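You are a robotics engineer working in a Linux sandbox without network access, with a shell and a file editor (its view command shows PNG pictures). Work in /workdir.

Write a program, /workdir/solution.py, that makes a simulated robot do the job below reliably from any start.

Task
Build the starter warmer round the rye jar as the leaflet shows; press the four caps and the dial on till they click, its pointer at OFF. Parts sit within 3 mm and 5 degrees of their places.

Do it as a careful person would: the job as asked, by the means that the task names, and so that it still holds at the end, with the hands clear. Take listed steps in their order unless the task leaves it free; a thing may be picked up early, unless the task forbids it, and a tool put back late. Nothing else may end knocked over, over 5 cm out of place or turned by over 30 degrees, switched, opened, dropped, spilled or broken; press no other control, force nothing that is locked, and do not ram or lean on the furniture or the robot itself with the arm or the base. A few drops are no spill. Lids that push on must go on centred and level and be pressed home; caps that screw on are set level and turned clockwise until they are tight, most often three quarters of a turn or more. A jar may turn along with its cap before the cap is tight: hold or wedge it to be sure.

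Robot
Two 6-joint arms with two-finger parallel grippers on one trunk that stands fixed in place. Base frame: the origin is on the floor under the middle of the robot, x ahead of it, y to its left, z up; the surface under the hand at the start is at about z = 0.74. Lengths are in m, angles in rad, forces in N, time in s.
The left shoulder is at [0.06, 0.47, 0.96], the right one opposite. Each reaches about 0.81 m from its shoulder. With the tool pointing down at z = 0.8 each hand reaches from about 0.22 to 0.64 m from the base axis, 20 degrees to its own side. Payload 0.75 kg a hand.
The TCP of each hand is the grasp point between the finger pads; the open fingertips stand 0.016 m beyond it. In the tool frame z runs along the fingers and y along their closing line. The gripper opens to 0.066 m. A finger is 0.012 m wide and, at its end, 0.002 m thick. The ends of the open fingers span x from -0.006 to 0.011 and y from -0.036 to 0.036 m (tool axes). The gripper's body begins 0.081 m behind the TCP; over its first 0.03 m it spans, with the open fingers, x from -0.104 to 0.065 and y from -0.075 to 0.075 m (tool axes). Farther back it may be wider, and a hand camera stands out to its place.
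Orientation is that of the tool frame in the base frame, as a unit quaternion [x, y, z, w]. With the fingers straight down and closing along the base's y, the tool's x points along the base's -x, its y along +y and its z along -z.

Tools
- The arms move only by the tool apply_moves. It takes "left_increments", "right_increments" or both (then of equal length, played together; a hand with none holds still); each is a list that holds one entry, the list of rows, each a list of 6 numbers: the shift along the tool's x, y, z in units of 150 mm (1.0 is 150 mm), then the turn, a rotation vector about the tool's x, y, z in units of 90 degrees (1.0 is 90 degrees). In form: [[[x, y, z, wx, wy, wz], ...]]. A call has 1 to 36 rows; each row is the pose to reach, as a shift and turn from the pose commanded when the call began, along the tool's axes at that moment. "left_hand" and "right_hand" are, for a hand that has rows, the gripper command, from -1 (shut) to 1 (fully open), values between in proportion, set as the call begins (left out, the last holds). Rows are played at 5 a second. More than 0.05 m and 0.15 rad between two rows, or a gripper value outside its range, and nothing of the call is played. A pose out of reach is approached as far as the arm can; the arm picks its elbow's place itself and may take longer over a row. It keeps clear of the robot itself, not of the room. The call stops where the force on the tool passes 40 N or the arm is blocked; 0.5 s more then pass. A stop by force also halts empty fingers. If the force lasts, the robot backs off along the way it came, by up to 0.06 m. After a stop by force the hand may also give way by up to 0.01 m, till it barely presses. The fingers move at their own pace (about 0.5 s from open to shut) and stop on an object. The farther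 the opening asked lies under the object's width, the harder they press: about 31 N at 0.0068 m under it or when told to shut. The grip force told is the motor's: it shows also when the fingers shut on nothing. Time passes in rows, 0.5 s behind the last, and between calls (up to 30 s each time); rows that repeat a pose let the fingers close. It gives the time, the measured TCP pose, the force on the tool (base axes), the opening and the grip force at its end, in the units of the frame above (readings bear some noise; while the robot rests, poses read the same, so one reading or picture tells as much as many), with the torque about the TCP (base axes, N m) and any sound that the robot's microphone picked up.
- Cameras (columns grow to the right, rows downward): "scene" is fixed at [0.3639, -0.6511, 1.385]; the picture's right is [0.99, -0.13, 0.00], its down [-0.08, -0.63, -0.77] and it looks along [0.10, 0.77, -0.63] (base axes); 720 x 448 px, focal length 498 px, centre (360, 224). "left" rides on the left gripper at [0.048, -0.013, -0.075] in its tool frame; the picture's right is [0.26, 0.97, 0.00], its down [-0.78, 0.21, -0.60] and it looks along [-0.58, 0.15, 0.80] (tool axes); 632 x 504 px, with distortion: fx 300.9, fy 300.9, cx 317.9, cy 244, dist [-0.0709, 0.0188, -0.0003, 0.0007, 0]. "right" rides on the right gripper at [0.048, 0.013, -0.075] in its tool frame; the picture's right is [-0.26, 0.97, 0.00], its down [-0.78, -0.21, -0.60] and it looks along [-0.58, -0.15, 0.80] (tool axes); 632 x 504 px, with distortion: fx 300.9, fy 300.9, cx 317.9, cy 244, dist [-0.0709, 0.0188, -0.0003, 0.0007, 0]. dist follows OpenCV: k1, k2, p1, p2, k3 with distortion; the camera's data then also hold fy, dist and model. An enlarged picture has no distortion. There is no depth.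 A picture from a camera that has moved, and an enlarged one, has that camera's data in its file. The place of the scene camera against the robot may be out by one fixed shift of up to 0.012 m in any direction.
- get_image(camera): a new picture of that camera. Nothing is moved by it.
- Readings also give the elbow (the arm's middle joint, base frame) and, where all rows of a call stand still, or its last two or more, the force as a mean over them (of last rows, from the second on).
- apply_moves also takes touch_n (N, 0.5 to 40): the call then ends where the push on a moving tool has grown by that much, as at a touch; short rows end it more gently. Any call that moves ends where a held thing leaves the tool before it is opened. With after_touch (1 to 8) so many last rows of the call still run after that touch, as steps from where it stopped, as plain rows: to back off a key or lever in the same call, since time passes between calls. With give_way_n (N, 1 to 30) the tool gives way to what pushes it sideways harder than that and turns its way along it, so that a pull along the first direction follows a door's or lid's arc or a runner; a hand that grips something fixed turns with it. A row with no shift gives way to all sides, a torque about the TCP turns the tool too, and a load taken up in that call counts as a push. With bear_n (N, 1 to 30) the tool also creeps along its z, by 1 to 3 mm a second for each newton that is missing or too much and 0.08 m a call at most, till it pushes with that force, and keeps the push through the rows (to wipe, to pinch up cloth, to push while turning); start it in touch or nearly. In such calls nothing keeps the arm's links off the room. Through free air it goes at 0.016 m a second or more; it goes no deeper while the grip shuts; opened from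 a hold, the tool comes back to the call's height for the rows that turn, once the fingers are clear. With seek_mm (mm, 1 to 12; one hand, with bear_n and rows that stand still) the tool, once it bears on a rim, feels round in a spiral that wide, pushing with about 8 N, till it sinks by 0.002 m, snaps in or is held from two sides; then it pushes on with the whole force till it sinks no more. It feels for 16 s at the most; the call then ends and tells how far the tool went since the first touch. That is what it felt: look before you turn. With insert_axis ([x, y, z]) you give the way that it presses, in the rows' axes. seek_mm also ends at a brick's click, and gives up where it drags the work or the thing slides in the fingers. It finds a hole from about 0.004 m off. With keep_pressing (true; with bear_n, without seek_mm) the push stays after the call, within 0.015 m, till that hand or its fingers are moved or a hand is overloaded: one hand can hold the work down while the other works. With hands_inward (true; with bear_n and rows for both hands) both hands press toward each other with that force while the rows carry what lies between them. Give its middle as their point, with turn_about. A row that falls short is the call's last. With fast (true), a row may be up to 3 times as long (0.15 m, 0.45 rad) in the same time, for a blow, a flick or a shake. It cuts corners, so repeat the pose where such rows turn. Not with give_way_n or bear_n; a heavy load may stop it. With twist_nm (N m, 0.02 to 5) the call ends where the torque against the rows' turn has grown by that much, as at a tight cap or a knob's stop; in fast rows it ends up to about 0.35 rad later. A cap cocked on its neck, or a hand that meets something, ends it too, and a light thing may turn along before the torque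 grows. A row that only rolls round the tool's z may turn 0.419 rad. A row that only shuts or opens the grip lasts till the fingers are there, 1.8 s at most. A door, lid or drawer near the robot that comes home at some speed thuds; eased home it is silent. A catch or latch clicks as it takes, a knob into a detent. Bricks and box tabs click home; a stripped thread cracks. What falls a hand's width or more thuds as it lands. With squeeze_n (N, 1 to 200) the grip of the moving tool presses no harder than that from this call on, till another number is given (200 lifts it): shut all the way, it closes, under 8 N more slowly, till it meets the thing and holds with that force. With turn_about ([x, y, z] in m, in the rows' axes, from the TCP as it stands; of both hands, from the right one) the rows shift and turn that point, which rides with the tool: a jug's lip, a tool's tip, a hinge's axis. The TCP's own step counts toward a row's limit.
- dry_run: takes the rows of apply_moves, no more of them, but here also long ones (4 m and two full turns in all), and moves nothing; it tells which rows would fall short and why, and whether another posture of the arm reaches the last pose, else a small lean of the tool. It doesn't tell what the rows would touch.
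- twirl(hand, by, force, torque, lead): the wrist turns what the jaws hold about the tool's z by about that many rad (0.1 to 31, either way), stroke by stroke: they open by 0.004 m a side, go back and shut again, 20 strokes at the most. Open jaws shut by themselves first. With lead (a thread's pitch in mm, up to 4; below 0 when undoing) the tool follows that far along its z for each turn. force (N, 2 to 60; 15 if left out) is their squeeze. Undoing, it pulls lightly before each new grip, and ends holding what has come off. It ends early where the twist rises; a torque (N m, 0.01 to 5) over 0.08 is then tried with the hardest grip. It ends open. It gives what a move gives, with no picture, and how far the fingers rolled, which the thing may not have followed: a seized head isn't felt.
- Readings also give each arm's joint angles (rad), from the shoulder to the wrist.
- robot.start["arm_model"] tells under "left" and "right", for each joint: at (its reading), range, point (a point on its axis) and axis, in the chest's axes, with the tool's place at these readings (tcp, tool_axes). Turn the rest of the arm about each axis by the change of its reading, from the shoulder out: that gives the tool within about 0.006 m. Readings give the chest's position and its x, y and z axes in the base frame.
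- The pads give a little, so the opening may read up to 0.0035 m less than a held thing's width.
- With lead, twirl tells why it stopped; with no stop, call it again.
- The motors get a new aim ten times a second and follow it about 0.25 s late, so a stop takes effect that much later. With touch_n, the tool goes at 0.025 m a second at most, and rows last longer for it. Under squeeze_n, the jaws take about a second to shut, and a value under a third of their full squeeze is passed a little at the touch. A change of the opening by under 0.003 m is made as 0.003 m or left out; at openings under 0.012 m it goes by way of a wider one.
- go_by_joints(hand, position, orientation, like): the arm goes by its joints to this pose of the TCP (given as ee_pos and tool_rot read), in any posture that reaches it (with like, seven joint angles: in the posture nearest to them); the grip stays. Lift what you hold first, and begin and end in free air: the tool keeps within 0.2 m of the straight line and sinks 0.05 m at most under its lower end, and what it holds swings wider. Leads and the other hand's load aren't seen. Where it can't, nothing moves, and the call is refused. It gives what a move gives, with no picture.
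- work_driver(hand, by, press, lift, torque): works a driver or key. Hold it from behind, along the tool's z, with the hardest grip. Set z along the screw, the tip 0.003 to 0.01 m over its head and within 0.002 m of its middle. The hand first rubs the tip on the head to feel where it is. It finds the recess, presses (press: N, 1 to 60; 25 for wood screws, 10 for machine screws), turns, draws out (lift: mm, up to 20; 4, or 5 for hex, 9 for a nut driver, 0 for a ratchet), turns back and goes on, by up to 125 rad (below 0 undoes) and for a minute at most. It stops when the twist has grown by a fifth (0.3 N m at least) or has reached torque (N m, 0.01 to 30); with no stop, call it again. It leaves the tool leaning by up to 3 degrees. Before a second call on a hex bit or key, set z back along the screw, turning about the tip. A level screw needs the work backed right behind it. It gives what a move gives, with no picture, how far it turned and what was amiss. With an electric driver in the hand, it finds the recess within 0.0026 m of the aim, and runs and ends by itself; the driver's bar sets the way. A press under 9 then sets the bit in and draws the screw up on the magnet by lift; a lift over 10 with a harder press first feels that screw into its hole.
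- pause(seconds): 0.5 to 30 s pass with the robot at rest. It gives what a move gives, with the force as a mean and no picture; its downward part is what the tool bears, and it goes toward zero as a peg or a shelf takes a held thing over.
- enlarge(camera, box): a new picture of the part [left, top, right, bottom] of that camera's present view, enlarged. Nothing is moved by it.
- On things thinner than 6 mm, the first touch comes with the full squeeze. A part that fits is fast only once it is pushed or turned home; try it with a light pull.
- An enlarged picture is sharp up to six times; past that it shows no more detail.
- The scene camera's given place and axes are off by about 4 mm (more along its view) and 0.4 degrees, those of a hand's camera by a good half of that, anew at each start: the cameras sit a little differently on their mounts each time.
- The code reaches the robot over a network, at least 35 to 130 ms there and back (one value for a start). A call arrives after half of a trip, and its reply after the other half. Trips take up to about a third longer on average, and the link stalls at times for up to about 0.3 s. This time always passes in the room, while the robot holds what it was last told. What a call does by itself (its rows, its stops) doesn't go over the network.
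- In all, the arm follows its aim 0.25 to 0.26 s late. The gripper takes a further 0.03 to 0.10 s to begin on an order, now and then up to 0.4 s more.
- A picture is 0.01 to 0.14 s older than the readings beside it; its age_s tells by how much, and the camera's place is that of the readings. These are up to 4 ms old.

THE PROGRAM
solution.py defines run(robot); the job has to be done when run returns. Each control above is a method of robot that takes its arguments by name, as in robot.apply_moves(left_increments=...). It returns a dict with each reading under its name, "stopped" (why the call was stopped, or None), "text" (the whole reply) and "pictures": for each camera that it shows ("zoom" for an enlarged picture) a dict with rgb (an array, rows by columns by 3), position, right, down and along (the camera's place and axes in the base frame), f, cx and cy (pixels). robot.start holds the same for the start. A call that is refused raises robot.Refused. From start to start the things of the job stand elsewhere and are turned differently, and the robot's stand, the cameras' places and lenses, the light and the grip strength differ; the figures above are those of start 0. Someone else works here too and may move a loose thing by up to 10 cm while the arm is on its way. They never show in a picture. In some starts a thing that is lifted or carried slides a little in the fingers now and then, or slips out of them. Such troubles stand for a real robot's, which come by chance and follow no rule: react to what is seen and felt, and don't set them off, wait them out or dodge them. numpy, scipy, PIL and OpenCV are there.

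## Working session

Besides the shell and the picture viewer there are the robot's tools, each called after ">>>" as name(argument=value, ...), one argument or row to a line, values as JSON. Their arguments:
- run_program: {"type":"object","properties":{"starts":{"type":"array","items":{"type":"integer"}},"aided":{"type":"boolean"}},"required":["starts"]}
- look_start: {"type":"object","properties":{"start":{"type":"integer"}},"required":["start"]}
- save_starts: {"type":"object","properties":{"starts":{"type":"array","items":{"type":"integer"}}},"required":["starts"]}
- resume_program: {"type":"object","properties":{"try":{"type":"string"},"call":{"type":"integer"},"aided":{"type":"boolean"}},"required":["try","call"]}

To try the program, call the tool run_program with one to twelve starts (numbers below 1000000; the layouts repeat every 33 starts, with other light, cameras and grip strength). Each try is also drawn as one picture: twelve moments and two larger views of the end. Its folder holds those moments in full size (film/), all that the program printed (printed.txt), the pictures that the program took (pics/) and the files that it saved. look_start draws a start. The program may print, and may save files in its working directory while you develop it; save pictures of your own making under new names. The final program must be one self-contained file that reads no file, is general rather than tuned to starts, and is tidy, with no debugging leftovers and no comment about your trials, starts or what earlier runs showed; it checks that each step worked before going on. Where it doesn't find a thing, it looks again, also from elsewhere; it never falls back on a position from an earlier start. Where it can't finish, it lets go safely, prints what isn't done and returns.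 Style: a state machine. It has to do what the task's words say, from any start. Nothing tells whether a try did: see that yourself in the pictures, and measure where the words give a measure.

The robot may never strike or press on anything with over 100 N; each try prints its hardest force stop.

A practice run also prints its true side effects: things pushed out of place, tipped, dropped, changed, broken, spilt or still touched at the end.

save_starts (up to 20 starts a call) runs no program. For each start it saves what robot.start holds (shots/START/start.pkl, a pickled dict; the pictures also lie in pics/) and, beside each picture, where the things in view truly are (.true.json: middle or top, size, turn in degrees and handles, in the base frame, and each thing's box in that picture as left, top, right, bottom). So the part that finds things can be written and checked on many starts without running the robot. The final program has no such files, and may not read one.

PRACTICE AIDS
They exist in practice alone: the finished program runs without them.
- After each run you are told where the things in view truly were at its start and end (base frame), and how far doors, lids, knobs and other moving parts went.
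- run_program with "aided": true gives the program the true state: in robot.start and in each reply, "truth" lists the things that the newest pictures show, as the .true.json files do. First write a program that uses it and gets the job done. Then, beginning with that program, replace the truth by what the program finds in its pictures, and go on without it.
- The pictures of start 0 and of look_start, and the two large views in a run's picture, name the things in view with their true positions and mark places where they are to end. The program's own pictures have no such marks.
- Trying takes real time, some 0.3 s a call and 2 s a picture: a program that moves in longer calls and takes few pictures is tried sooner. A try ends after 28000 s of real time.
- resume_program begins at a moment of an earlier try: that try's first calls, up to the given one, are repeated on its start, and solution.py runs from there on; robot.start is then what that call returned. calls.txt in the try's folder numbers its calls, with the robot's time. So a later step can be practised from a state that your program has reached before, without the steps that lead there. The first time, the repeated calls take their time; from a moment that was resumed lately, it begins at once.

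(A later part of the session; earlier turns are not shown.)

```bash
cd /workdir && wc -l src/*.py && ls runs | tail -5
```

```text
  206 src/a_head.py
  270 src/b_arm.py
  257 src/c_view.py
  330 src/d_parts.py
  293 src/e_bench.py
  289 src/f_plan.py
  189 src/g_hands.py
  210 src/h_job.py
 2044 total
020_start0
021_start1
022_start0
022_start2
023_start0
```

```bash
cd /workdir && cat src/a_head.py src/b_arm.py
```

```text
"""Builds the starter warmer round the rye jar, in the leaflet's order.

Lengths are in metres and angles in radians. A pose is a 4 x 4 matrix in the robot's base frame.
"""
import itertools
import re
from dataclasses import dataclass
from functools import lru_cache

import cv2
import numpy as np
from scipy.optimize import least_squares
from scipy.spatial import ConvexHull
from scipy.spatial.transform import Rotation

cv2.setNumThreads(1)

MM = 0.001
DEG = np.pi / 180
UP = np.array([0.0, 0.0, 1.0])
TABLE = 0.74


class Setback(Exception):
    """A step did not work; the state machine decides whether to try it again."""


class Lost(Setback):
    """A thing is not where it was taken to be."""

    def __init__(self, thing, how):
        super().__init__(f"the {thing.name} {how}")
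        self.thing = thing


# ---------------------------------------------------------------- poses

def rot(vector):
    return cv2.Rodrigues(np.asarray(vector, float))[0]


def rotvec(matrix):
    return Rotation.from_matrix(matrix).as_rotvec()


def pose(turn=np.eye(3), place=(0, 0, 0)):
    result = np.eye(4)
    result[:3, :3], result[:3, 3] = turn, place
    return result


def flat(x=0.0, y=0.0, z=0.0, yaw=0.0):
    return pose(rot([0, 0, yaw]), (x, y, z))


def inverse(frame):
    return pose(frame[:3, :3].T, -frame[:3, :3].T @ frame[:3, 3])


def twist(six):
    return pose(rot(six[3:]), six[:3])


def untwist(frame):
    return np.r_[frame[:3, 3], rotvec(frame[:3, :3])]


def carry(frame, points):
    return np.asarray(points) @ frame[:3, :3].T + frame[:3, 3]


def raised(frame, height):
    return flat(z=height) @ frame


def yaw_of(frame):
    return np.arctan2(frame[1, 0] - frame[0, 1], frame[0, 0] + frame[1, 1])


def level(frame, z):
    return flat(*frame[:2, 3], z, yaw_of(frame))


def between(a, b, share):
    """The level pose a share of the way from one to another."""
    return flat(*(a[:3, 3] + share * (b[:3, 3] - a[:3, 3])), yaw_of(a) + share * wrap(yaw_of(b) - yaw_of(a)))


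def lean_of(frame):
    return np.arccos(np.clip(frame[2, 2], -1, 1))


def wrap(angle, period=2 * np.pi):
    return (angle + period / 2) % period - period / 2


def unit(vectors):
    return vectors / (np.linalg.norm(vectors, axis=-1, keepdims=True) + 1e-12)


def apart(a, b):
    """Distance between two poses, seen from above."""
    return np.linalg.norm(a[:2, 3] - b[:2, 3])


def pointing_down(place, yaw, tilt=0.0):
    """Tool pose whose camera faces along yaw; tilt swings the fingers that way too."""
    return pose(rot([0, 0, yaw]) @ np.diag([-1.0, 1.0, -1.0]) @ rot([0, -tilt, 0]), place)


# ---------------------------------------------------------------- solids

class Solid:
    """A convex body that can stand in the way of the hand or of a line of sight."""

    def __init__(self, corners):
        self.corners = np.asarray(corners, float)
        self.planes = np.unique(ConvexHull(self.corners).equations.round(7), axis=0)

    def at(self, frame):
        moved = object.__new__(Solid)
        normals = self.planes[:, :3] @ frame[:3, :3].T
        moved.corners = carry(frame, self.corners)
        moved.planes = np.c_[normals, self.planes[:, 3] - normals @ frame[:3, 3]]
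        return moved

    def gap(self, points):
        """How far each point lies outside, at the least."""
        return (points @ self.planes[:, :3].T + self.planes[:, 3]).max(-1)

    def skin(self, spacing=0.008):
        """Points over its surface."""
        triangles = self.corners[ConvexHull(self.corners).simplices]
        count = int(np.linalg.norm(np.ptp(self.corners, axis=0)) / spacing) + 1
        shares = np.array([(a, b, count - a - b) for a in range(count + 1) for b in range(count + 1 - a)]) / count
        points = (shares @ triangles).reshape(-1, 3)
        return np.vstack([self.corners, points[np.unique((points / spacing).round(), axis=0, return_index=True)[1]]])

    def hides(self, eye, points, margin):
        normals, start = self.planes[:, :3], self.planes[:, :3] @ eye + self.planes[:, 3] - margin
        rate = (points - eye) @ normals.T
        cross = -start / np.where(abs(rate) < 1e-12, 1e-12, rate)
        enter = np.where(rate < 0, cross, 0).max(-1)
        leave = np.where(rate >= 0, cross, 1).min(-1)
        return np.maximum(enter, 0) < np.minimum(leave, 1)


class Shape:
    """A convex body as a camera sees it against its background."""

    def __init__(self, corners):
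        hull = ConvexHull(corners)
        pairs = np.array([(face, other, *np.delete(hull.simplices[face], k)) for face, others in enumerate(hull.neighbors)
                          for k, other in enumerate(others) if other > face])
        self.planes, self.ends, self.middle = hull.equations[pairs[:, :2]], corners[pairs[:, 2:]], corners.mean(0)

    def silhouette(self, eye, spacing=0.002, graze=0.0):
        """Rows of point and tangent along the rim, with the body on the left, less the faces that the eye grazes."""
        facing = self.planes @ np.r_[eye, 1] > graze
        ends = self.ends[facing[:, 0] != facing[:, 1]]
        backward = (np.cross(ends[:, 1] - ends[:, 0], self.middle - ends[:, 0]) * (eye - ends[:, 0])).sum(1) < 0
        ends[backward] = ends[backward, ::-1]
        return np.vstack([np.zeros((0, 6))] + [segment(a, b, max(1, round(np.linalg.norm(b - a) / spacing))) for a, b in ends])


def block(x0, x1, y0, y1, z0, z1):
    return Solid([(x, y, z) for x in (x0, x1) for y in (y0, y1) for z in (z0, z1)])


def slab(half_x, half_y, z0, z1):
    return block(-half_x, half_x, -half_y, half_y, z0, z1)


def lathe(*profile, facets=48):
    """The corners of a round body, from pairs of radius and height."""
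    return np.vstack([arc(radius, z, facets)[:, :3] for radius, z in profile])


def drum(radius, z0, z1):
    return Solid(lathe((radius, z0), (radius, z1), facets=16))


def segment(start, end, count):
    """Rows of point and tangent along a line."""
    start, end = np.array(start, float), np.array(end, float)
    shares = (np.arange(count)[:, None] + 0.5) / count
    return np.c_[start + shares * (end - start), np.tile(unit(end - start), (count, 1))]


def rectangle(x0, x1, y0, y1, z, trim, spacing):
    """Rows along the sides of a level rectangle without its corners, anticlockwise from above."""
    sides = (((x0 + trim, y0), (x1 - trim, y0)), ((x1, y0 + trim), (x1, y1 - trim)),
             ((x1 - trim, y1), (x0 + trim, y1)), ((x0, y1 - trim), (x0, y0 + trim)))
    return np.vstack([segment((*a, z), (*b, z), max(2, round(np.hypot(*np.subtract(a, b)) / spacing)))
                      for a, b in sides])


def square(half, z, trim, spacing, x=0.0, y=0.0):
    return rectangle(x - half, x + half, y - half, y + half, z, trim, spacing)


def arc(radius, z, count=48, x=0.0, y=0.0):
    """Rows round a level circle, anticlockwise from above."""
    turns = 2 * np.pi * (np.arange(count) + 0.5) / count
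    cos, sin = np.cos(turns), np.sin(turns)
    return np.c_[x + radius * cos, y + radius * sin, np.full(count, z), -sin, cos, np.zeros(count)]


# ---------------------------------------------------------------- arms

UPPER_ARM = np.array([0.05955, 0.0, 0.3])
FOREARM = 0.3
HAND = 0.1998
FINGERTIP = 0.016
WIDEST = 0.066
LOWEST_JOINTS = np.array([-2.9, -1.6, 0.45, -2.6, 0.3, -2.9])
HIGHEST_JOINTS = np.array([2.9, 1.15, 2.9, 2.6, 2.1, 2.9])
ROW_SHIFT, ROW_TURN, MOST_ROWS = 0.045, 0.14, 36
STIFFNESS = np.array([43, 265, 227, 78, 37, 10])  # of the joints, in N m per radian
FRICTION = 2.5  # the upward force, in newtons, that a hand reads as it sinks freely
TOUCH = 5.0  # the rise in force, in newtons, that tells of a touch
ERRORS = np.array([0.012] * 3 + [0.05] * 3 + [0.002] * 3 + [0.004] * 3 + [0.003, 0.003, 0.0015, 0.005, 0.005])


def finger(sign, opening):
    """One finger in the tool frame, as rings of (z, x from, x to, thickness)."""
    rings = ((FINGERTIP, -0.006, 0.007, 0.002), (-0.016, -0.009, 0.016, 0.012), (-0.052, -0.013, 0.03, 0.02),
             (-0.081, -0.016, 0.03, 0.024))
    return np.array([(x, sign * (opening / 2 + y), z) for z, x0, x1, thick in rings for x in (x0, x1)
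                     for y in (0, thick)])


@lru_cache(maxsize=None)
def hand_balls(opening):
    """The fingers, the gripper's body, its camera and the wrist as balls (x, y, z, radius) in the tool frame."""
    fingers = []
    for sign in (-1, 1):
        rings = finger(sign, opening).reshape(-1, 4, 3)
        rings = np.concatenate([rings, (rings[:, :2] + rings[:, 2:]) / 2], 1)
        fingers += [near + share * (far - near) for near, far in zip(rings, rings[1:]) for share in np.arange(5) / 5]
    body = [(x, y, -0.089) for x in np.linspace(-0.04, 0.04, 7) for y in np.linspace(-0.069, 0.069, 11)]
    bracket = [(x, y, -0.095) for x in np.linspace(-0.098, -0.055, 4) for y in np.linspace(-0.026, 0.026, 5)]
    camera = [(x, y, z) for x, z in ((0.042, -0.074), (0.059, -0.084), (0.059, -0.1), (0.059, -0.116))
              for y in np.linspace(-0.026, 0.026, 5)]
    wrist = [(x, y, z) for z in np.linspace(-0.125, -0.225, 6) for x in (-0.025, 0.025) for y in (-0.025, 0.025)]
    return np.vstack([balls(np.vstack(fingers), 0), balls(body + bracket + camera, 0.011), balls(wrist, 0.025)])


def balls(centres, radius):
    return np.c_[centres, np.full(len(centres), radius)]


class Arm:
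    """One arm: its kinematics with the encoder errors taken out, and moves that allow for its friction."""

    def __init__(self, robot, name):
        self.robot, self.name = robot, name
        self.side = side = 1 if name == "left" else -1
        self.shoulder = np.array([0.06, 0.47 * side, 0.96])
        self.axes = np.array([[0, 0, -side], [0, 1, 0], [0, 1, 0], [0, 0, -side], [0, 1, 0], [0, 0, -side]], float)
        self.links = np.array([self.shoulder, (0, 0, 0), UPPER_ARM, (0, 0, FOREARM), (0, 0, 0), (0, 0, 0)])
        lens = [[0.2561 * side, 0.9666, 0], [-0.7757, 0.2055 * side, -0.5966], [-0.5768, 0.1528 * side, 0.8025]]
        self.drawn_mount = pose(rot(rotvec(np.transpose(lens))), (0.0478, -0.0128 * side, -0.0747))
        self.correct(np.zeros(len(ERRORS)))
        # A joint starts to move once its aim leads its reading by more than this band.
        self.band = np.array([[-1.8, -28, -4, 3 * side - 1.5, -8, -2.5], [1.8, 6, 10, 3 * side + 1.5, 0, 2.5]]) / 1000
        self.load, self.hold = None, None  # what it holds, and the tool's pose in that thing's frame
        self.clicked = False  # whether the last sound was of something snapping home
        self.wood = WOOD  # how this arm's camera shows the table
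        self.read(robot.start)
        self.aim = self.joints  # what the joints were last told

    def correct(self, errors):
        """Takes on estimates of the encoder offsets and of how the camera and the shoulder are seated."""
        self.errors, self.offsets = errors, errors[:6]
        self.mount = self.drawn_mount @ twist(errors[6:12])
        self.root = flat(*self.shoulder) @ twist(np.r_[errors[12:], 0]) @ flat(*-self.shoulder)

    def chain(self, joints):
        frame, frames = np.eye(4), []
        for axis, link, angle in zip(self.axes, self.links, joints):
            frame = frame @ pose(rot(axis * angle), link)
            frames.append(frame)
        return np.array(frames), frame @ flat(z=HAND)

    def forward(self, joints):
        return self.chain(joints)[1]

    def jacobian(self, joints):
        frames, tool = self.chain(joints)
        axes = np.einsum("nij,nj->ni", frames[:, :3, :3], self.axes)
        return np.r_[np.cross(axes, tool[:3, 3] - frames[:, :3, 3]).T, axes.T]

    def solve(self, tool):
        """The joint readings that put the tool truly at this pose, or None where it is out of reach."""
        tool = inverse(self.root) @ tool
        wrist = tool[:3, 3] - HAND * tool[:3, 2] - self.shoulder
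        upper, crook = np.linalg.norm(UPPER_ARM), np.arctan2(UPPER_ARM[0], UPPER_ARM[2])
        cosine = (wrist @ wrist - upper ** 2 - FOREARM ** 2) / (2 * upper * FOREARM)
        if abs(cosine) > 1:
            return None
        bend, bearing = np.arccos(cosine), np.arctan2(wrist[1], wrist[0])
        lift = np.arctan2(np.hypot(*wrist[:2]), wrist[2]) - np.arctan2(FOREARM * np.sin(bend), upper + FOREARM * cosine)
        rest = (rot([0, 0, bearing]) @ rot([0, lift + bend, 0])).T @ tool[:3, :3]
        joints = np.array([-self.side * bearing, lift - crook, bend + crook,
                           -self.side * np.arctan2(rest[1, 2], rest[0, 2]), np.arccos(np.clip(rest[2, 2], -1, 1)),
                           -self.side * np.arctan2(rest[2, 1], -rest[2, 0])]) - self.offsets
        return joints if (joints > LOWEST_JOINTS).all() and (joints < HIGHEST_JOINTS).all() else None

    def drawn_in(self, tool, most=0.3):
        """Joint readings for the nearest pose toward the shoulder that is within reach, or None."""
        inward = unit(self.shoulder[:2] - tool[:2, 3])
        for distance in np.arange(0, most, 0.004):
            joints = self.solve(flat(*inward * distance) @ tool)
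            if joints is not None:
                return joints

    def bulk(self, joints, hand):
        """Where the hand's balls, and those of the forearm, lie at these readings."""
        frames, tool = self.chain(joints + self.offsets)
        forearm = np.linspace(frames[2, :3, 3], frames[3, :3, 3], 12)
        return np.vstack([balls(carry(self.root @ tool, hand[:, :3]), hand[:, 3]), balls(carry(self.root, forearm), 0.04)])

    def read(self, reply):
        """Takes in a reply. The joint angles are coarse, so the finer tool pose corrects them."""
        coarse = np.delete(reply[self.name + "_joint angles"], 2)
        tool, slope = self.forward(coarse), self.jacobian(coarse)
        turn = Rotation.from_quat(reply[self.name + "_tool_rot"]).as_matrix()
        miss = np.r_[reply[self.name + "_ee_pos"] - tool[:3, 3], rotvec(turn @ tool[:3, :3].T)]
        noise = np.diag([0.1] * 3 + [0.7] * 3) ** 2 / 0.6 ** 2
        self.joints = coarse + slope.T @ np.linalg.solve(slope @ slope.T + noise, miss)
        self.opening = reply[self.name + "_opening"]
        self.force = np.array(reply[self.name + "_wrist_force"])

    def tool_at(self, joints):
        return self.root @ self.forward(joints + self.offsets)

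    @property
    def tool(self):
        return self.tool_at(self.joints)

    def bearing(self, place):
        return np.arctan2(place[1] - self.shoulder[1], place[0] - self.shoulder[0])

    def play(self, aims, opening=None, touching=False, **options):
        """Plays rows given as joint aims. In free air, the joints that slid tell where the aim truly lies."""
        start, before = self.aim, self.joints
        origin = inverse(self.forward(start))
        units = np.array([0.15] * 3 + [np.pi / 2] * 3)
        options[self.name + "_increments"] = [[(untwist(origin @ self.forward(aim)) / units).tolist() for aim in aims]]
        if opening is not None:
            options[self.name + "_hand"] = float(np.clip(2 * opening / WIDEST - 1, -1, 1))
        reply = self.robot.apply_moves(**options)
        self.read(reply)
        for sound in re.findall(r"\b(snap|click|pop)", " ".join(re.findall("heard.*", reply["text"]))):
            self.clicked = sound != "pop"
        self.aim = self.joints if reply["stopped"] else aims[-1]
        if not touching:
            lead = self.aim - self.joints
            last_leg = np.sign(aims[-1] - ([start] + list(aims))[-min(len(aims) + 1, 6)])
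            slid = ((self.joints - before) * last_leg > 0.01) & (not reply["stopped"])
            self.aim = self.aim + 0.6 * (np.where(slid, self.edge(last_leg), np.clip(lead, *self.band)) - lead)
        return reply

    def edge(self, way):
        """The leads at which the joints are about to move, each one way (1), the other (-1) or not at all (0)."""
        return self.band.mean(0) + way * (self.band[1] - self.band[0]) / 2

    def aims_along(self, path):
        """Joint aims that make the readings follow a path, with each joint's dead band taken up."""
        aims, previous, lead = [], self.joints, np.clip(self.aim - self.joints, *self.band)
        for joints in path:
            share = np.clip((joints - previous) / 0.001, -1, 1)
            share = np.where(abs(share) < 0.3, 0, share)
            lead = lead + abs(share) * (self.edge(np.sign(share)) - lead)
            aims.append(joints + lead)
            previous = joints
        return aims

    def drive(self, aims, rest=0, **options):
        """Plays joint aims, cut into rows and calls of lawful size; a stop ends it and is left to the caller."""
        rows, previous = [], self.aim
        for aim in aims:
            steps = np.array([self.jacobian(joints) @ (aim - previous) for joints in np.linspace(previous, aim, 4)])
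            count = int((np.linalg.norm(steps.reshape(-1, 2, 3), axis=2) / [ROW_SHIFT, ROW_TURN]).max()) + 1
            rows += [previous + (aim - previous) * (k + 1) / count for k in range(count)]
            previous = aim
        rows += rows[-1:] * rest
        for first in range(0, len(rows), MOST_ROWS):
            reply = self.play(rows[first:first + MOST_ROWS], **options)
            if reply["stopped"]:
                break
        return reply

    def line(self, start, goal, stride=0.035):
        """Joint readings along a straight line between two tool poses, or None where it leaves the reach."""
        shift, turn = goal[:3, 3] - start[:3, 3], rotvec(goal[:3, :3] @ start[:3, :3].T)
        count = int(max(np.linalg.norm(shift) / stride, np.linalg.norm(turn) / 0.12)) + 1
        path = [self.solve(pose(rot(turn * k / count) @ start[:3, :3], start[:3, 3] + shift * k / count))
                for k in range(1, count + 1)]
        if any(joints is None for joints in path) or (abs(np.diff(path, axis=0)) > 1).any():
            return None
        return path

    def shift(self, goal, stride=0.035, **options):
        """Takes the tool along a straight line."""
        path = self.line(self.tool, goal, stride)
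        if path is None or abs(path[0] - self.joints).max() > 1:
            raise Setback(f"the {self.name} arm cannot reach {goal[:3, 3].round(3)}")
        self.pursue(path, **options)

    def pursue(self, path, **options):
        """Goes along a path of joint readings on which nothing should stop it."""
        stopped = self.drive(self.aims_along(path), **options)["stopped"]
        if stopped:
            raise Setback(f"the {self.name} arm was stopped: {stopped}")

    def glide(self, goal, point, gate=0.0, step=0.002):
        """Eases a point of the tool down to its goal, steering it sideways; it lingers at the gate's height till in line.

        Returns how far it ends over the goal: it stops higher where it bears on something.
        """
        lead = np.clip(self.aim - self.joints, *self.band)
        unloaded, behind, waits = max(self.force[2], FRICTION), 0.0, 0
        miss = carry(self.tool, point) - carry(goal, point)
        while miss[2] > 0.0005 and behind < 0.009 and self.force[2] < unloaded + TOUCH:
            inside = miss[2] < gate - 0.006
            down = min(step * (1 + (inside and miss[2] > 0.01)), miss[2] + 0.0005)
            if 0 < miss[2] - gate < 2 * step and np.hypot(*miss[:2]) > 0.0007 and waits < 6:
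                down, waits = 0.0003, waits + 1
            here, lower = self.solve(raised(goal, miss[2])), self.solve(raised(goal, miss[2] - down))
            if here is None or lower is None:
                raise Setback(f"the {self.name} arm cannot reach {goal[:3, 3].round(3)}")
            slope = self.jacobian(self.joints + self.offsets)
            slope = slope[:3] + np.cross(slope[3:].T, self.tool[:3, :3] @ point).T
            move = lower - here
            move[[0, 4]] -= (0.05 if inside else 0.5) * np.linalg.solve(slope[:2, [0, 4]], np.clip(miss[:2], -0.004, 0.004))
            way = np.sign(move) * (abs(move) > 0.0004)
            taken_up = np.where(way * (self.edge(0.6 * way) - lead) > 0, self.edge(0.6 * way) - lead, 0)
            lead = lead + taken_up
            stopped = self.drive([self.aim + taken_up + move], touching=True)["stopped"]
            before, miss = miss, carry(self.tool, point) - carry(goal, point)
            behind = np.inf if stopped else max(0.0, 0.8 * behind + down - (before[2] - miss[2]))
            self.robot.note("glide", miss * 1e3, self.force)
        return miss[2]

    def bear(self, *forces):
        """Presses straight down with each of some forces in turn, till something clicks."""
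        anchor, levers = self.joints, -self.jacobian(self.joints + self.offsets)[2]
        for force in forces:
            aim = anchor + self.edge(np.clip(force * levers, -1, 1)) + force * levers / STIFFNESS
            stopped = self.drive(np.linspace(self.aim, aim, 4)[1:], touching=True)["stopped"]
            self.robot.note("bear", force, self.force, (self.tool[:3, 3] - self.tool_at(anchor)[:3, 3]) * 1e3)
            if stopped or self.clicked:
                break

    def seek(self):
        """Bears down lightly and feels round till the held part sinks into its place, or is held from two sides."""
        self.play([self.aim], touching=True, bear_n=8, seek_mm=4, insert_axis=(-self.tool[2, :3]).tolist())
        self.grip(None)

    def grip(self, opening):
        """Opens or shuts the fingers, or leaves them, while the joints rest in the middle of their dead bands."""
        self.drive([self.joints + self.edge(0)], rest=3, opening=opening, touching=True)

    def has_hold(self):
        """Whether its load is still between the fingers."""
        return self.opening > max(self.load.width - 0.006, 0.0007)

    def looking(self, eye, target, yaw):
        """Tool pose that shows the target above the fingers, from a camera at eye that faces along yaw."""
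        sight = self.mount[:3, :3] @ unit(np.array([0.0, -0.42, 1.0]))
        level, wanted = pointing_down((0, 0, 0), yaw)[:3, :3], unit(np.subtract(target, eye))
        axis = np.cross(level @ sight, wanted)
        turn = rot(unit(axis) * np.arctan2(np.linalg.norm(axis), wanted @ level @ sight)) @ level
        return pose(turn, eye - turn @ self.mount[:3, 3])
```

```bash
cd /workdir && cat src/c_view.py
```

```text
# ---------------------------------------------------------------- pictures

WOOD = np.array([180.0, 151.0, 114.0])
# Ranges of the logarithms of red to green, of green, and of blue to green, all against the table's wood.
COLOURS = {"wood": ((-0.07, 0.08), (-0.5, 0.5), (-0.11, 0.11)),
           "white": ((-0.28, -0.07), (0.15, 2), (0.14, 0.42)),
           "steel": ((-0.28, -0.08), (-0.3, 0.5), (0.16, 0.42)),
           "black": ((-0.3, 0.1), (-4, -0.33), (0.05, 0.5)),
           "teal": ((-4, -0.3), (-4, 0.35), (0.02, 0.45)),
           "gold": ((-0.16, 0.22), (-0.9, 1), (-4, -0.28)),
           "orange": ((0.2, 4), (-1.2, 0.5), (-4, 0.05))}


class View:
    """A picture with the pose of its camera. Its features are per-pixel measures of colour."""

    def __init__(self, picture, arm=None):
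        self.rgb = np.asarray(picture["rgb"])
        self.size = np.array(self.rgb.shape[1::-1])
        self.focal, self.centre = picture["f"], np.array([picture["cx"], picture["cy"]])
        self.distortion = picture.get("dist")
        axes = np.stack([picture["right"], picture["down"], picture["along"]], 1)
        self.told = pose(rot(rotvec(axes)), picture["position"])
        self.arm, self.features = arm, {}
        if arm:
            self.joints, self.opening = arm.joints, arm.opening
        self.place()

    def place(self):
        """Sets the camera's pose by what is now known of its arm."""
        self.frame, self.fingers = self.told, []
        if self.arm:
            self.tool = self.arm.tool_at(self.joints)
            self.frame = self.tool @ self.arm.mount
            self.fingers = [Solid(finger(sign, self.opening)).at(self.tool) for sign in (-1, 1)]
        self.eye = self.frame[:3, 3]

    def pixels(self, points):
        seen = (points - self.eye) @ self.frame[:3, :3]
        depth = np.maximum(seen[..., 2], 1e-3)
        x, y = seen[..., 0] / depth, seen[..., 1] / depth
        if self.distortion is not None:
            k1, k2, p1, p2, k3 = self.distortion
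            r2 = np.minimum(x * x + y * y, 4)
            gain = 1 + r2 * (k1 + r2 * (k2 + r2 * k3))
            x, y = x * gain + 2 * p1 * x * y + p2 * (r2 + 2 * x * x), y * gain + p1 * (r2 + 2 * y * y) + 2 * p2 * x * y
        return np.stack([x, y], -1) * self.focal + self.centre

    def shows(self, points, screens=(), margin=0.002):
        """Which points lie in the picture and behind neither a finger nor one of the screens."""
        pixels = self.pixels(points)
        shown = ((pixels > 3) & (pixels < self.size - 4)).all(-1)
        for solid in self.fingers:
            shown &= ~solid.hides(self.eye, points, margin)
        for solid in screens:
            shown &= ~solid.hides(self.eye, points, 0.001)
        return shown

    def shade(self, solids, margin):
        """The part of the picture that some solids cover, widened by so many pixels."""
        image = np.zeros(self.rgb.shape[:2], "u1")
        for solid in solids:
            ahead = solid.corners[(solid.corners - self.eye) @ self.frame[:3, 2] > 0.02]
            if len(ahead):
                cv2.fillConvexPoly(image, cv2.convexHull(self.pixels(ahead).astype("i4")), 1)
        return cv2.dilate(image, np.ones((2 * margin + 1, 2 * margin + 1), "u1"))

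    def feature(self, name):
        if name not in self.features:
            if len(self.features) > 2:
                self.features.clear()
            wood = self.arm.wood if self.arm else WOOD
            self.features[name] = colour_feature(self.rgb * (WOOD / wood).astype("f4"), name)
        return self.features[name]

    def mask(self, colour):
        """Where the picture shows one of the colours, from 0 to 1."""
        logs = np.log(cv2.GaussianBlur(self.rgb.astype("f4"), (0, 0), 0.8) + 3) - np.log(self.arm.wood + 3).astype("f4")
        logs[..., ::2] -= logs[..., 1:2]
        low, high = np.array(COLOURS[colour], "f4").T
        return np.clip(np.minimum(logs - low, high - logs).min(-1) / 0.04 + 0.5, 0, 1)


def colour_feature(rgb, name):
    red, green, blue = cv2.split(rgb)
    if name == "teal":
        return 150 * np.log((green + 25) / (red + 25))
    if name == "gold":
        return 150 * np.log((green + 25) / (blue + 25))
    if name == "glass":
        return -np.sqrt((red - 105) ** 2 + (green - 115) ** 2 + (blue - 118) ** 2)
    return {"red": red, "blue": blue}[name]


def sample(image, pixels):
    pixels = np.clip(pixels, -1e4, 1e4).astype("f4")
    return cv2.remap(image, pixels[..., 0], pixels[..., 1], cv2.INTER_LINEAR, borderMode=cv2.BORDER_REPLICATE)


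def nearest_edges(image, pixels, normals, signs, reach):
    """Offset along each normal to the best edge of the given sign (0: either), and that edge's strength."""
    steps = np.arange(-reach - 2, reach + 2.01, 0.5)
    across = pixels[:, None] + steps[None, :, None] * normals[:, None]
    along = (normals[:, ::-1] * [-1, 1])[:, None]
    profile = sum(sample(image, across + k * along) for k in (-1.5, -0.5, 0.5, 1.5)) / 4
    slope = (profile[:, 4:] - profile[:, :-4] + profile[:, 3:-1] - profile[:, 1:-3]) / 3
    slope = np.where(signs[:, None] == 0, abs(slope), slope * signs[:, None])
    inner, steps = slope[:, 1:-1], steps[3:-3]
    merit = np.where((inner >= slope[:, :-2]) & (inner > slope[:, 2:]), inner, 0) * np.exp(-0.5 * (steps / reach) ** 2)
    best, rows = merit.argmax(1), np.arange(len(pixels))
    before, peak, after = (slope[rows, best + k] for k in range(3))
    finer = np.clip(0.5 * (before - after) / np.minimum(before - 2 * peak + after, -1e-6), -1, 1)
    return steps[best] + 0.5 * finer, np.where(merit.max(1) > 0, peak, 0)


def halfway(rgb, pixels, normals):
    """Offset along each normal to where the colour has changed by half; ratios of colours put an edge off that."""
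    steps = np.linspace(-2.5, 2.5, 11)
    across = pixels[:, None] + steps[None, :, None] * normals[:, None]
    along = (normals[:, ::-1] * [-1, 1])[:, None]
    profile = sum(sample(rgb, across + k * along).astype(float) for k in (-1.5, -0.5, 0.5, 1.5))
    change = profile[:, -1:] - profile[:, :1]
    share = np.clip(((profile - profile[:, :1]) * change).sum(-1) / ((change ** 2).sum(-1) + 1), 0, 1)
    return 2.75 - 0.5 * share.sum(1)


# An outline is a list of (feature, sign, rows of point and tangent). With sign 1 the feature is
# higher on the tangent's left as the camera sees it, with -1 lower, with 0 either.

def joined(*pieces):
    """One outline from triples of an outline, the pose at which it stands and the solids that may hide it."""
    def outline(eye):
        for piece, frame, screens in pieces:
            for name, sign, rows in piece(carry(inverse(frame), eye)):
                rows = np.c_[carry(frame, rows[:, :3]), rows[:, 3:] @ frame[:3, :3].T]
                for solid in screens:
                    rows = rows[~solid.hides(eye, rows[:, :3], 0.001)]
                yield name, sign, rows
    return outline


@dataclass
class Fit:
    frame: np.ndarray
    support: float  # the share of the outline in view that was found in the pictures
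    count: int  # how many outline points were found
    sought: int  # and how many were in view
    information: np.ndarray


def measure(view, outline, frame, reach, screens):
    """Looks for an outline's edges near where a pose puts them; reach is in pixels."""
    found = []
    for name, sign, rows in outline(carry(inverse(frame), view.eye)):
        rows = rows[view.shows(carry(frame, rows[:, :3]), screens)]
        if len(rows):
            points = carry(frame, rows[:, :3])
            pixels = view.pixels(points)
            tangents = unit(view.pixels(points + 1e-4 * rows[:, 3:] @ frame[:3, :3].T) - pixels)
            normals = tangents[:, ::-1] * [1, -1]
            offsets, strengths = nearest_edges(view.feature(name), pixels, normals, np.full(len(rows), sign), reach)
            pixels = pixels + offsets[:, None] * normals
            if name in ("teal", "gold"):
                pixels = pixels + halfway(view.rgb, pixels, normals)[:, None] * normals
            found.append(np.c_[rows[:, :3], pixels, normals, strengths])
    return np.vstack(found) if found else np.zeros((0, 8))


def fit(views, outline, guess, spread, reaches, screens=(), prior=None):
    """Moves a pose till its outline lies on the pictures' edges.

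    spread is how far the pose may lie from the prior (by default the guess), along and about its own
    axes; reaches are the search distances of the passes, in metres.
    """
    frame, prior = guess, guess if prior is None else prior
    stiffness = np.diag(1 / np.square(spread))
    for reach in reaches:
        marks = []
        for view in views:
            pixels = np.clip(reach * view.focal / np.linalg.norm(frame[:3, 3] - view.eye), 1.5, 40)
            marks.append((view, pixels, measure(view, outline, frame, pixels, screens)))
        for _ in range(4):
            information, pull, count, total = np.zeros((6, 6)), np.zeros(6), 0, 0
            for view, pixels, rows in marks:
                total += len(rows)
                rows = rows[rows[:, 7] > 1.5]
                points, normals = carry(frame, rows[:, :3]), rows[:, 5:7]
                here = view.pixels(points)
                miss = ((here - rows[:, 3:5]) * normals).sum(1)
                slope = np.stack([((view.pixels(points + 1e-5 * axis) - here) * normals).sum(1) / 1e-5
                                  for axis in frame[:3, :3].T], 1)
                slope = np.c_[slope, np.cross(rows[:, :3], slope)]
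                weight = 1 / (1 + (miss / (0.3 * pixels)) ** 2) ** 2 / (0.7 + 0.15 * pixels) ** 2
                information += slope.T @ (slope * weight[:, None])
                pull += slope.T @ (weight * miss)
                count += int(((abs(miss) < 0.4 * pixels) & (rows[:, 7] > 5)).sum())
            pull += stiffness @ untwist(inverse(prior) @ frame)
            frame = frame @ twist(-np.linalg.solve(information + stiffness, pull))
    return Fit(frame, count / max(total, 1), count, total, information)


class Grid:
    """A level patch of the room, as a picture from above: columns along x, rows along y."""

    def __init__(self, x0, x1, y0, y1, cell):
        self.xs, self.ys, self.cell = np.arange(x0, x1, cell), np.arange(y0, y1, cell), cell

    def points(self, z):
        x, y = np.meshgrid(self.xs, self.ys)
        return np.stack([x, y, np.full_like(x, z)], -1)

    def seen(self, view, image, z):
        """What a view's image shows at each cell at height z, and where it shows anything."""
        points = self.points(z)
        shown = view.shows(points[::3, ::3], margin=0.004).repeat(3, 0).repeat(3, 1)
        return sample(image, view.pixels(points)), shown[:len(self.ys), :len(self.xs)]

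    def cells(self, points):
        return np.round((points[..., :2] - (self.xs[0], self.ys[0])) / self.cell).astype(int)

    def covered(self, solid):
        """The cells that lie under a solid."""
        mask = np.zeros((len(self.ys), len(self.xs)), "u1")
        return cv2.fillConvexPoly(mask, cv2.convexHull(self.cells(solid.corners).astype("i4")), 1) > 0

    def stencil(self, half, yaw=0.0):
        """The x and y of a square of cells, in axes turned by yaw."""
        steps = np.arange(-int(half / self.cell), int(half / self.cell) + 1) * self.cell
        x, y = np.meshgrid(steps, steps)
        return x * np.cos(yaw) + y * np.sin(yaw), y * np.cos(yaw) - x * np.sin(yaw)

    def peaks(self, score, count, distance):
        """The highest cells of a score, each at least so far from the others, as (score, row, column)."""
        score, found = score.copy(), []
        for _ in range(count):
            row, column = np.unravel_index(score.argmax(), score.shape)
            found.append((score[row, column], row, column))
            cv2.circle(score, (int(column), int(row)), int(distance / self.cell), -1e9, -1)
        return found


def spread_over(image, stencil):
    return cv2.filter2D(image.astype("f4"), -1, stencil.astype("f4"), borderType=cv2.BORDER_CONSTANT)


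def likeness(image, shown, pattern, area):
    """Normalised correlation of a pattern over its area with the shown part of an image."""
    shown = shown.astype("f4")
    image = (image - image.mean()) / (image.std() + 1e-6) * shown
    cells = spread_over(shown, area) + 1e-3
    sum_image, sum_pattern = spread_over(image, area), spread_over(shown, pattern * area)
    both = spread_over(image, pattern * area) - sum_image * sum_pattern / cells
    own = spread_over(image * image, area) - sum_image ** 2 / cells
    other = spread_over(shown, pattern ** 2 * area) - sum_pattern ** 2 / cells
    return np.where(cells > 0.6 * area.sum(), both / np.sqrt(np.maximum(own * other, 1)), 0)
```

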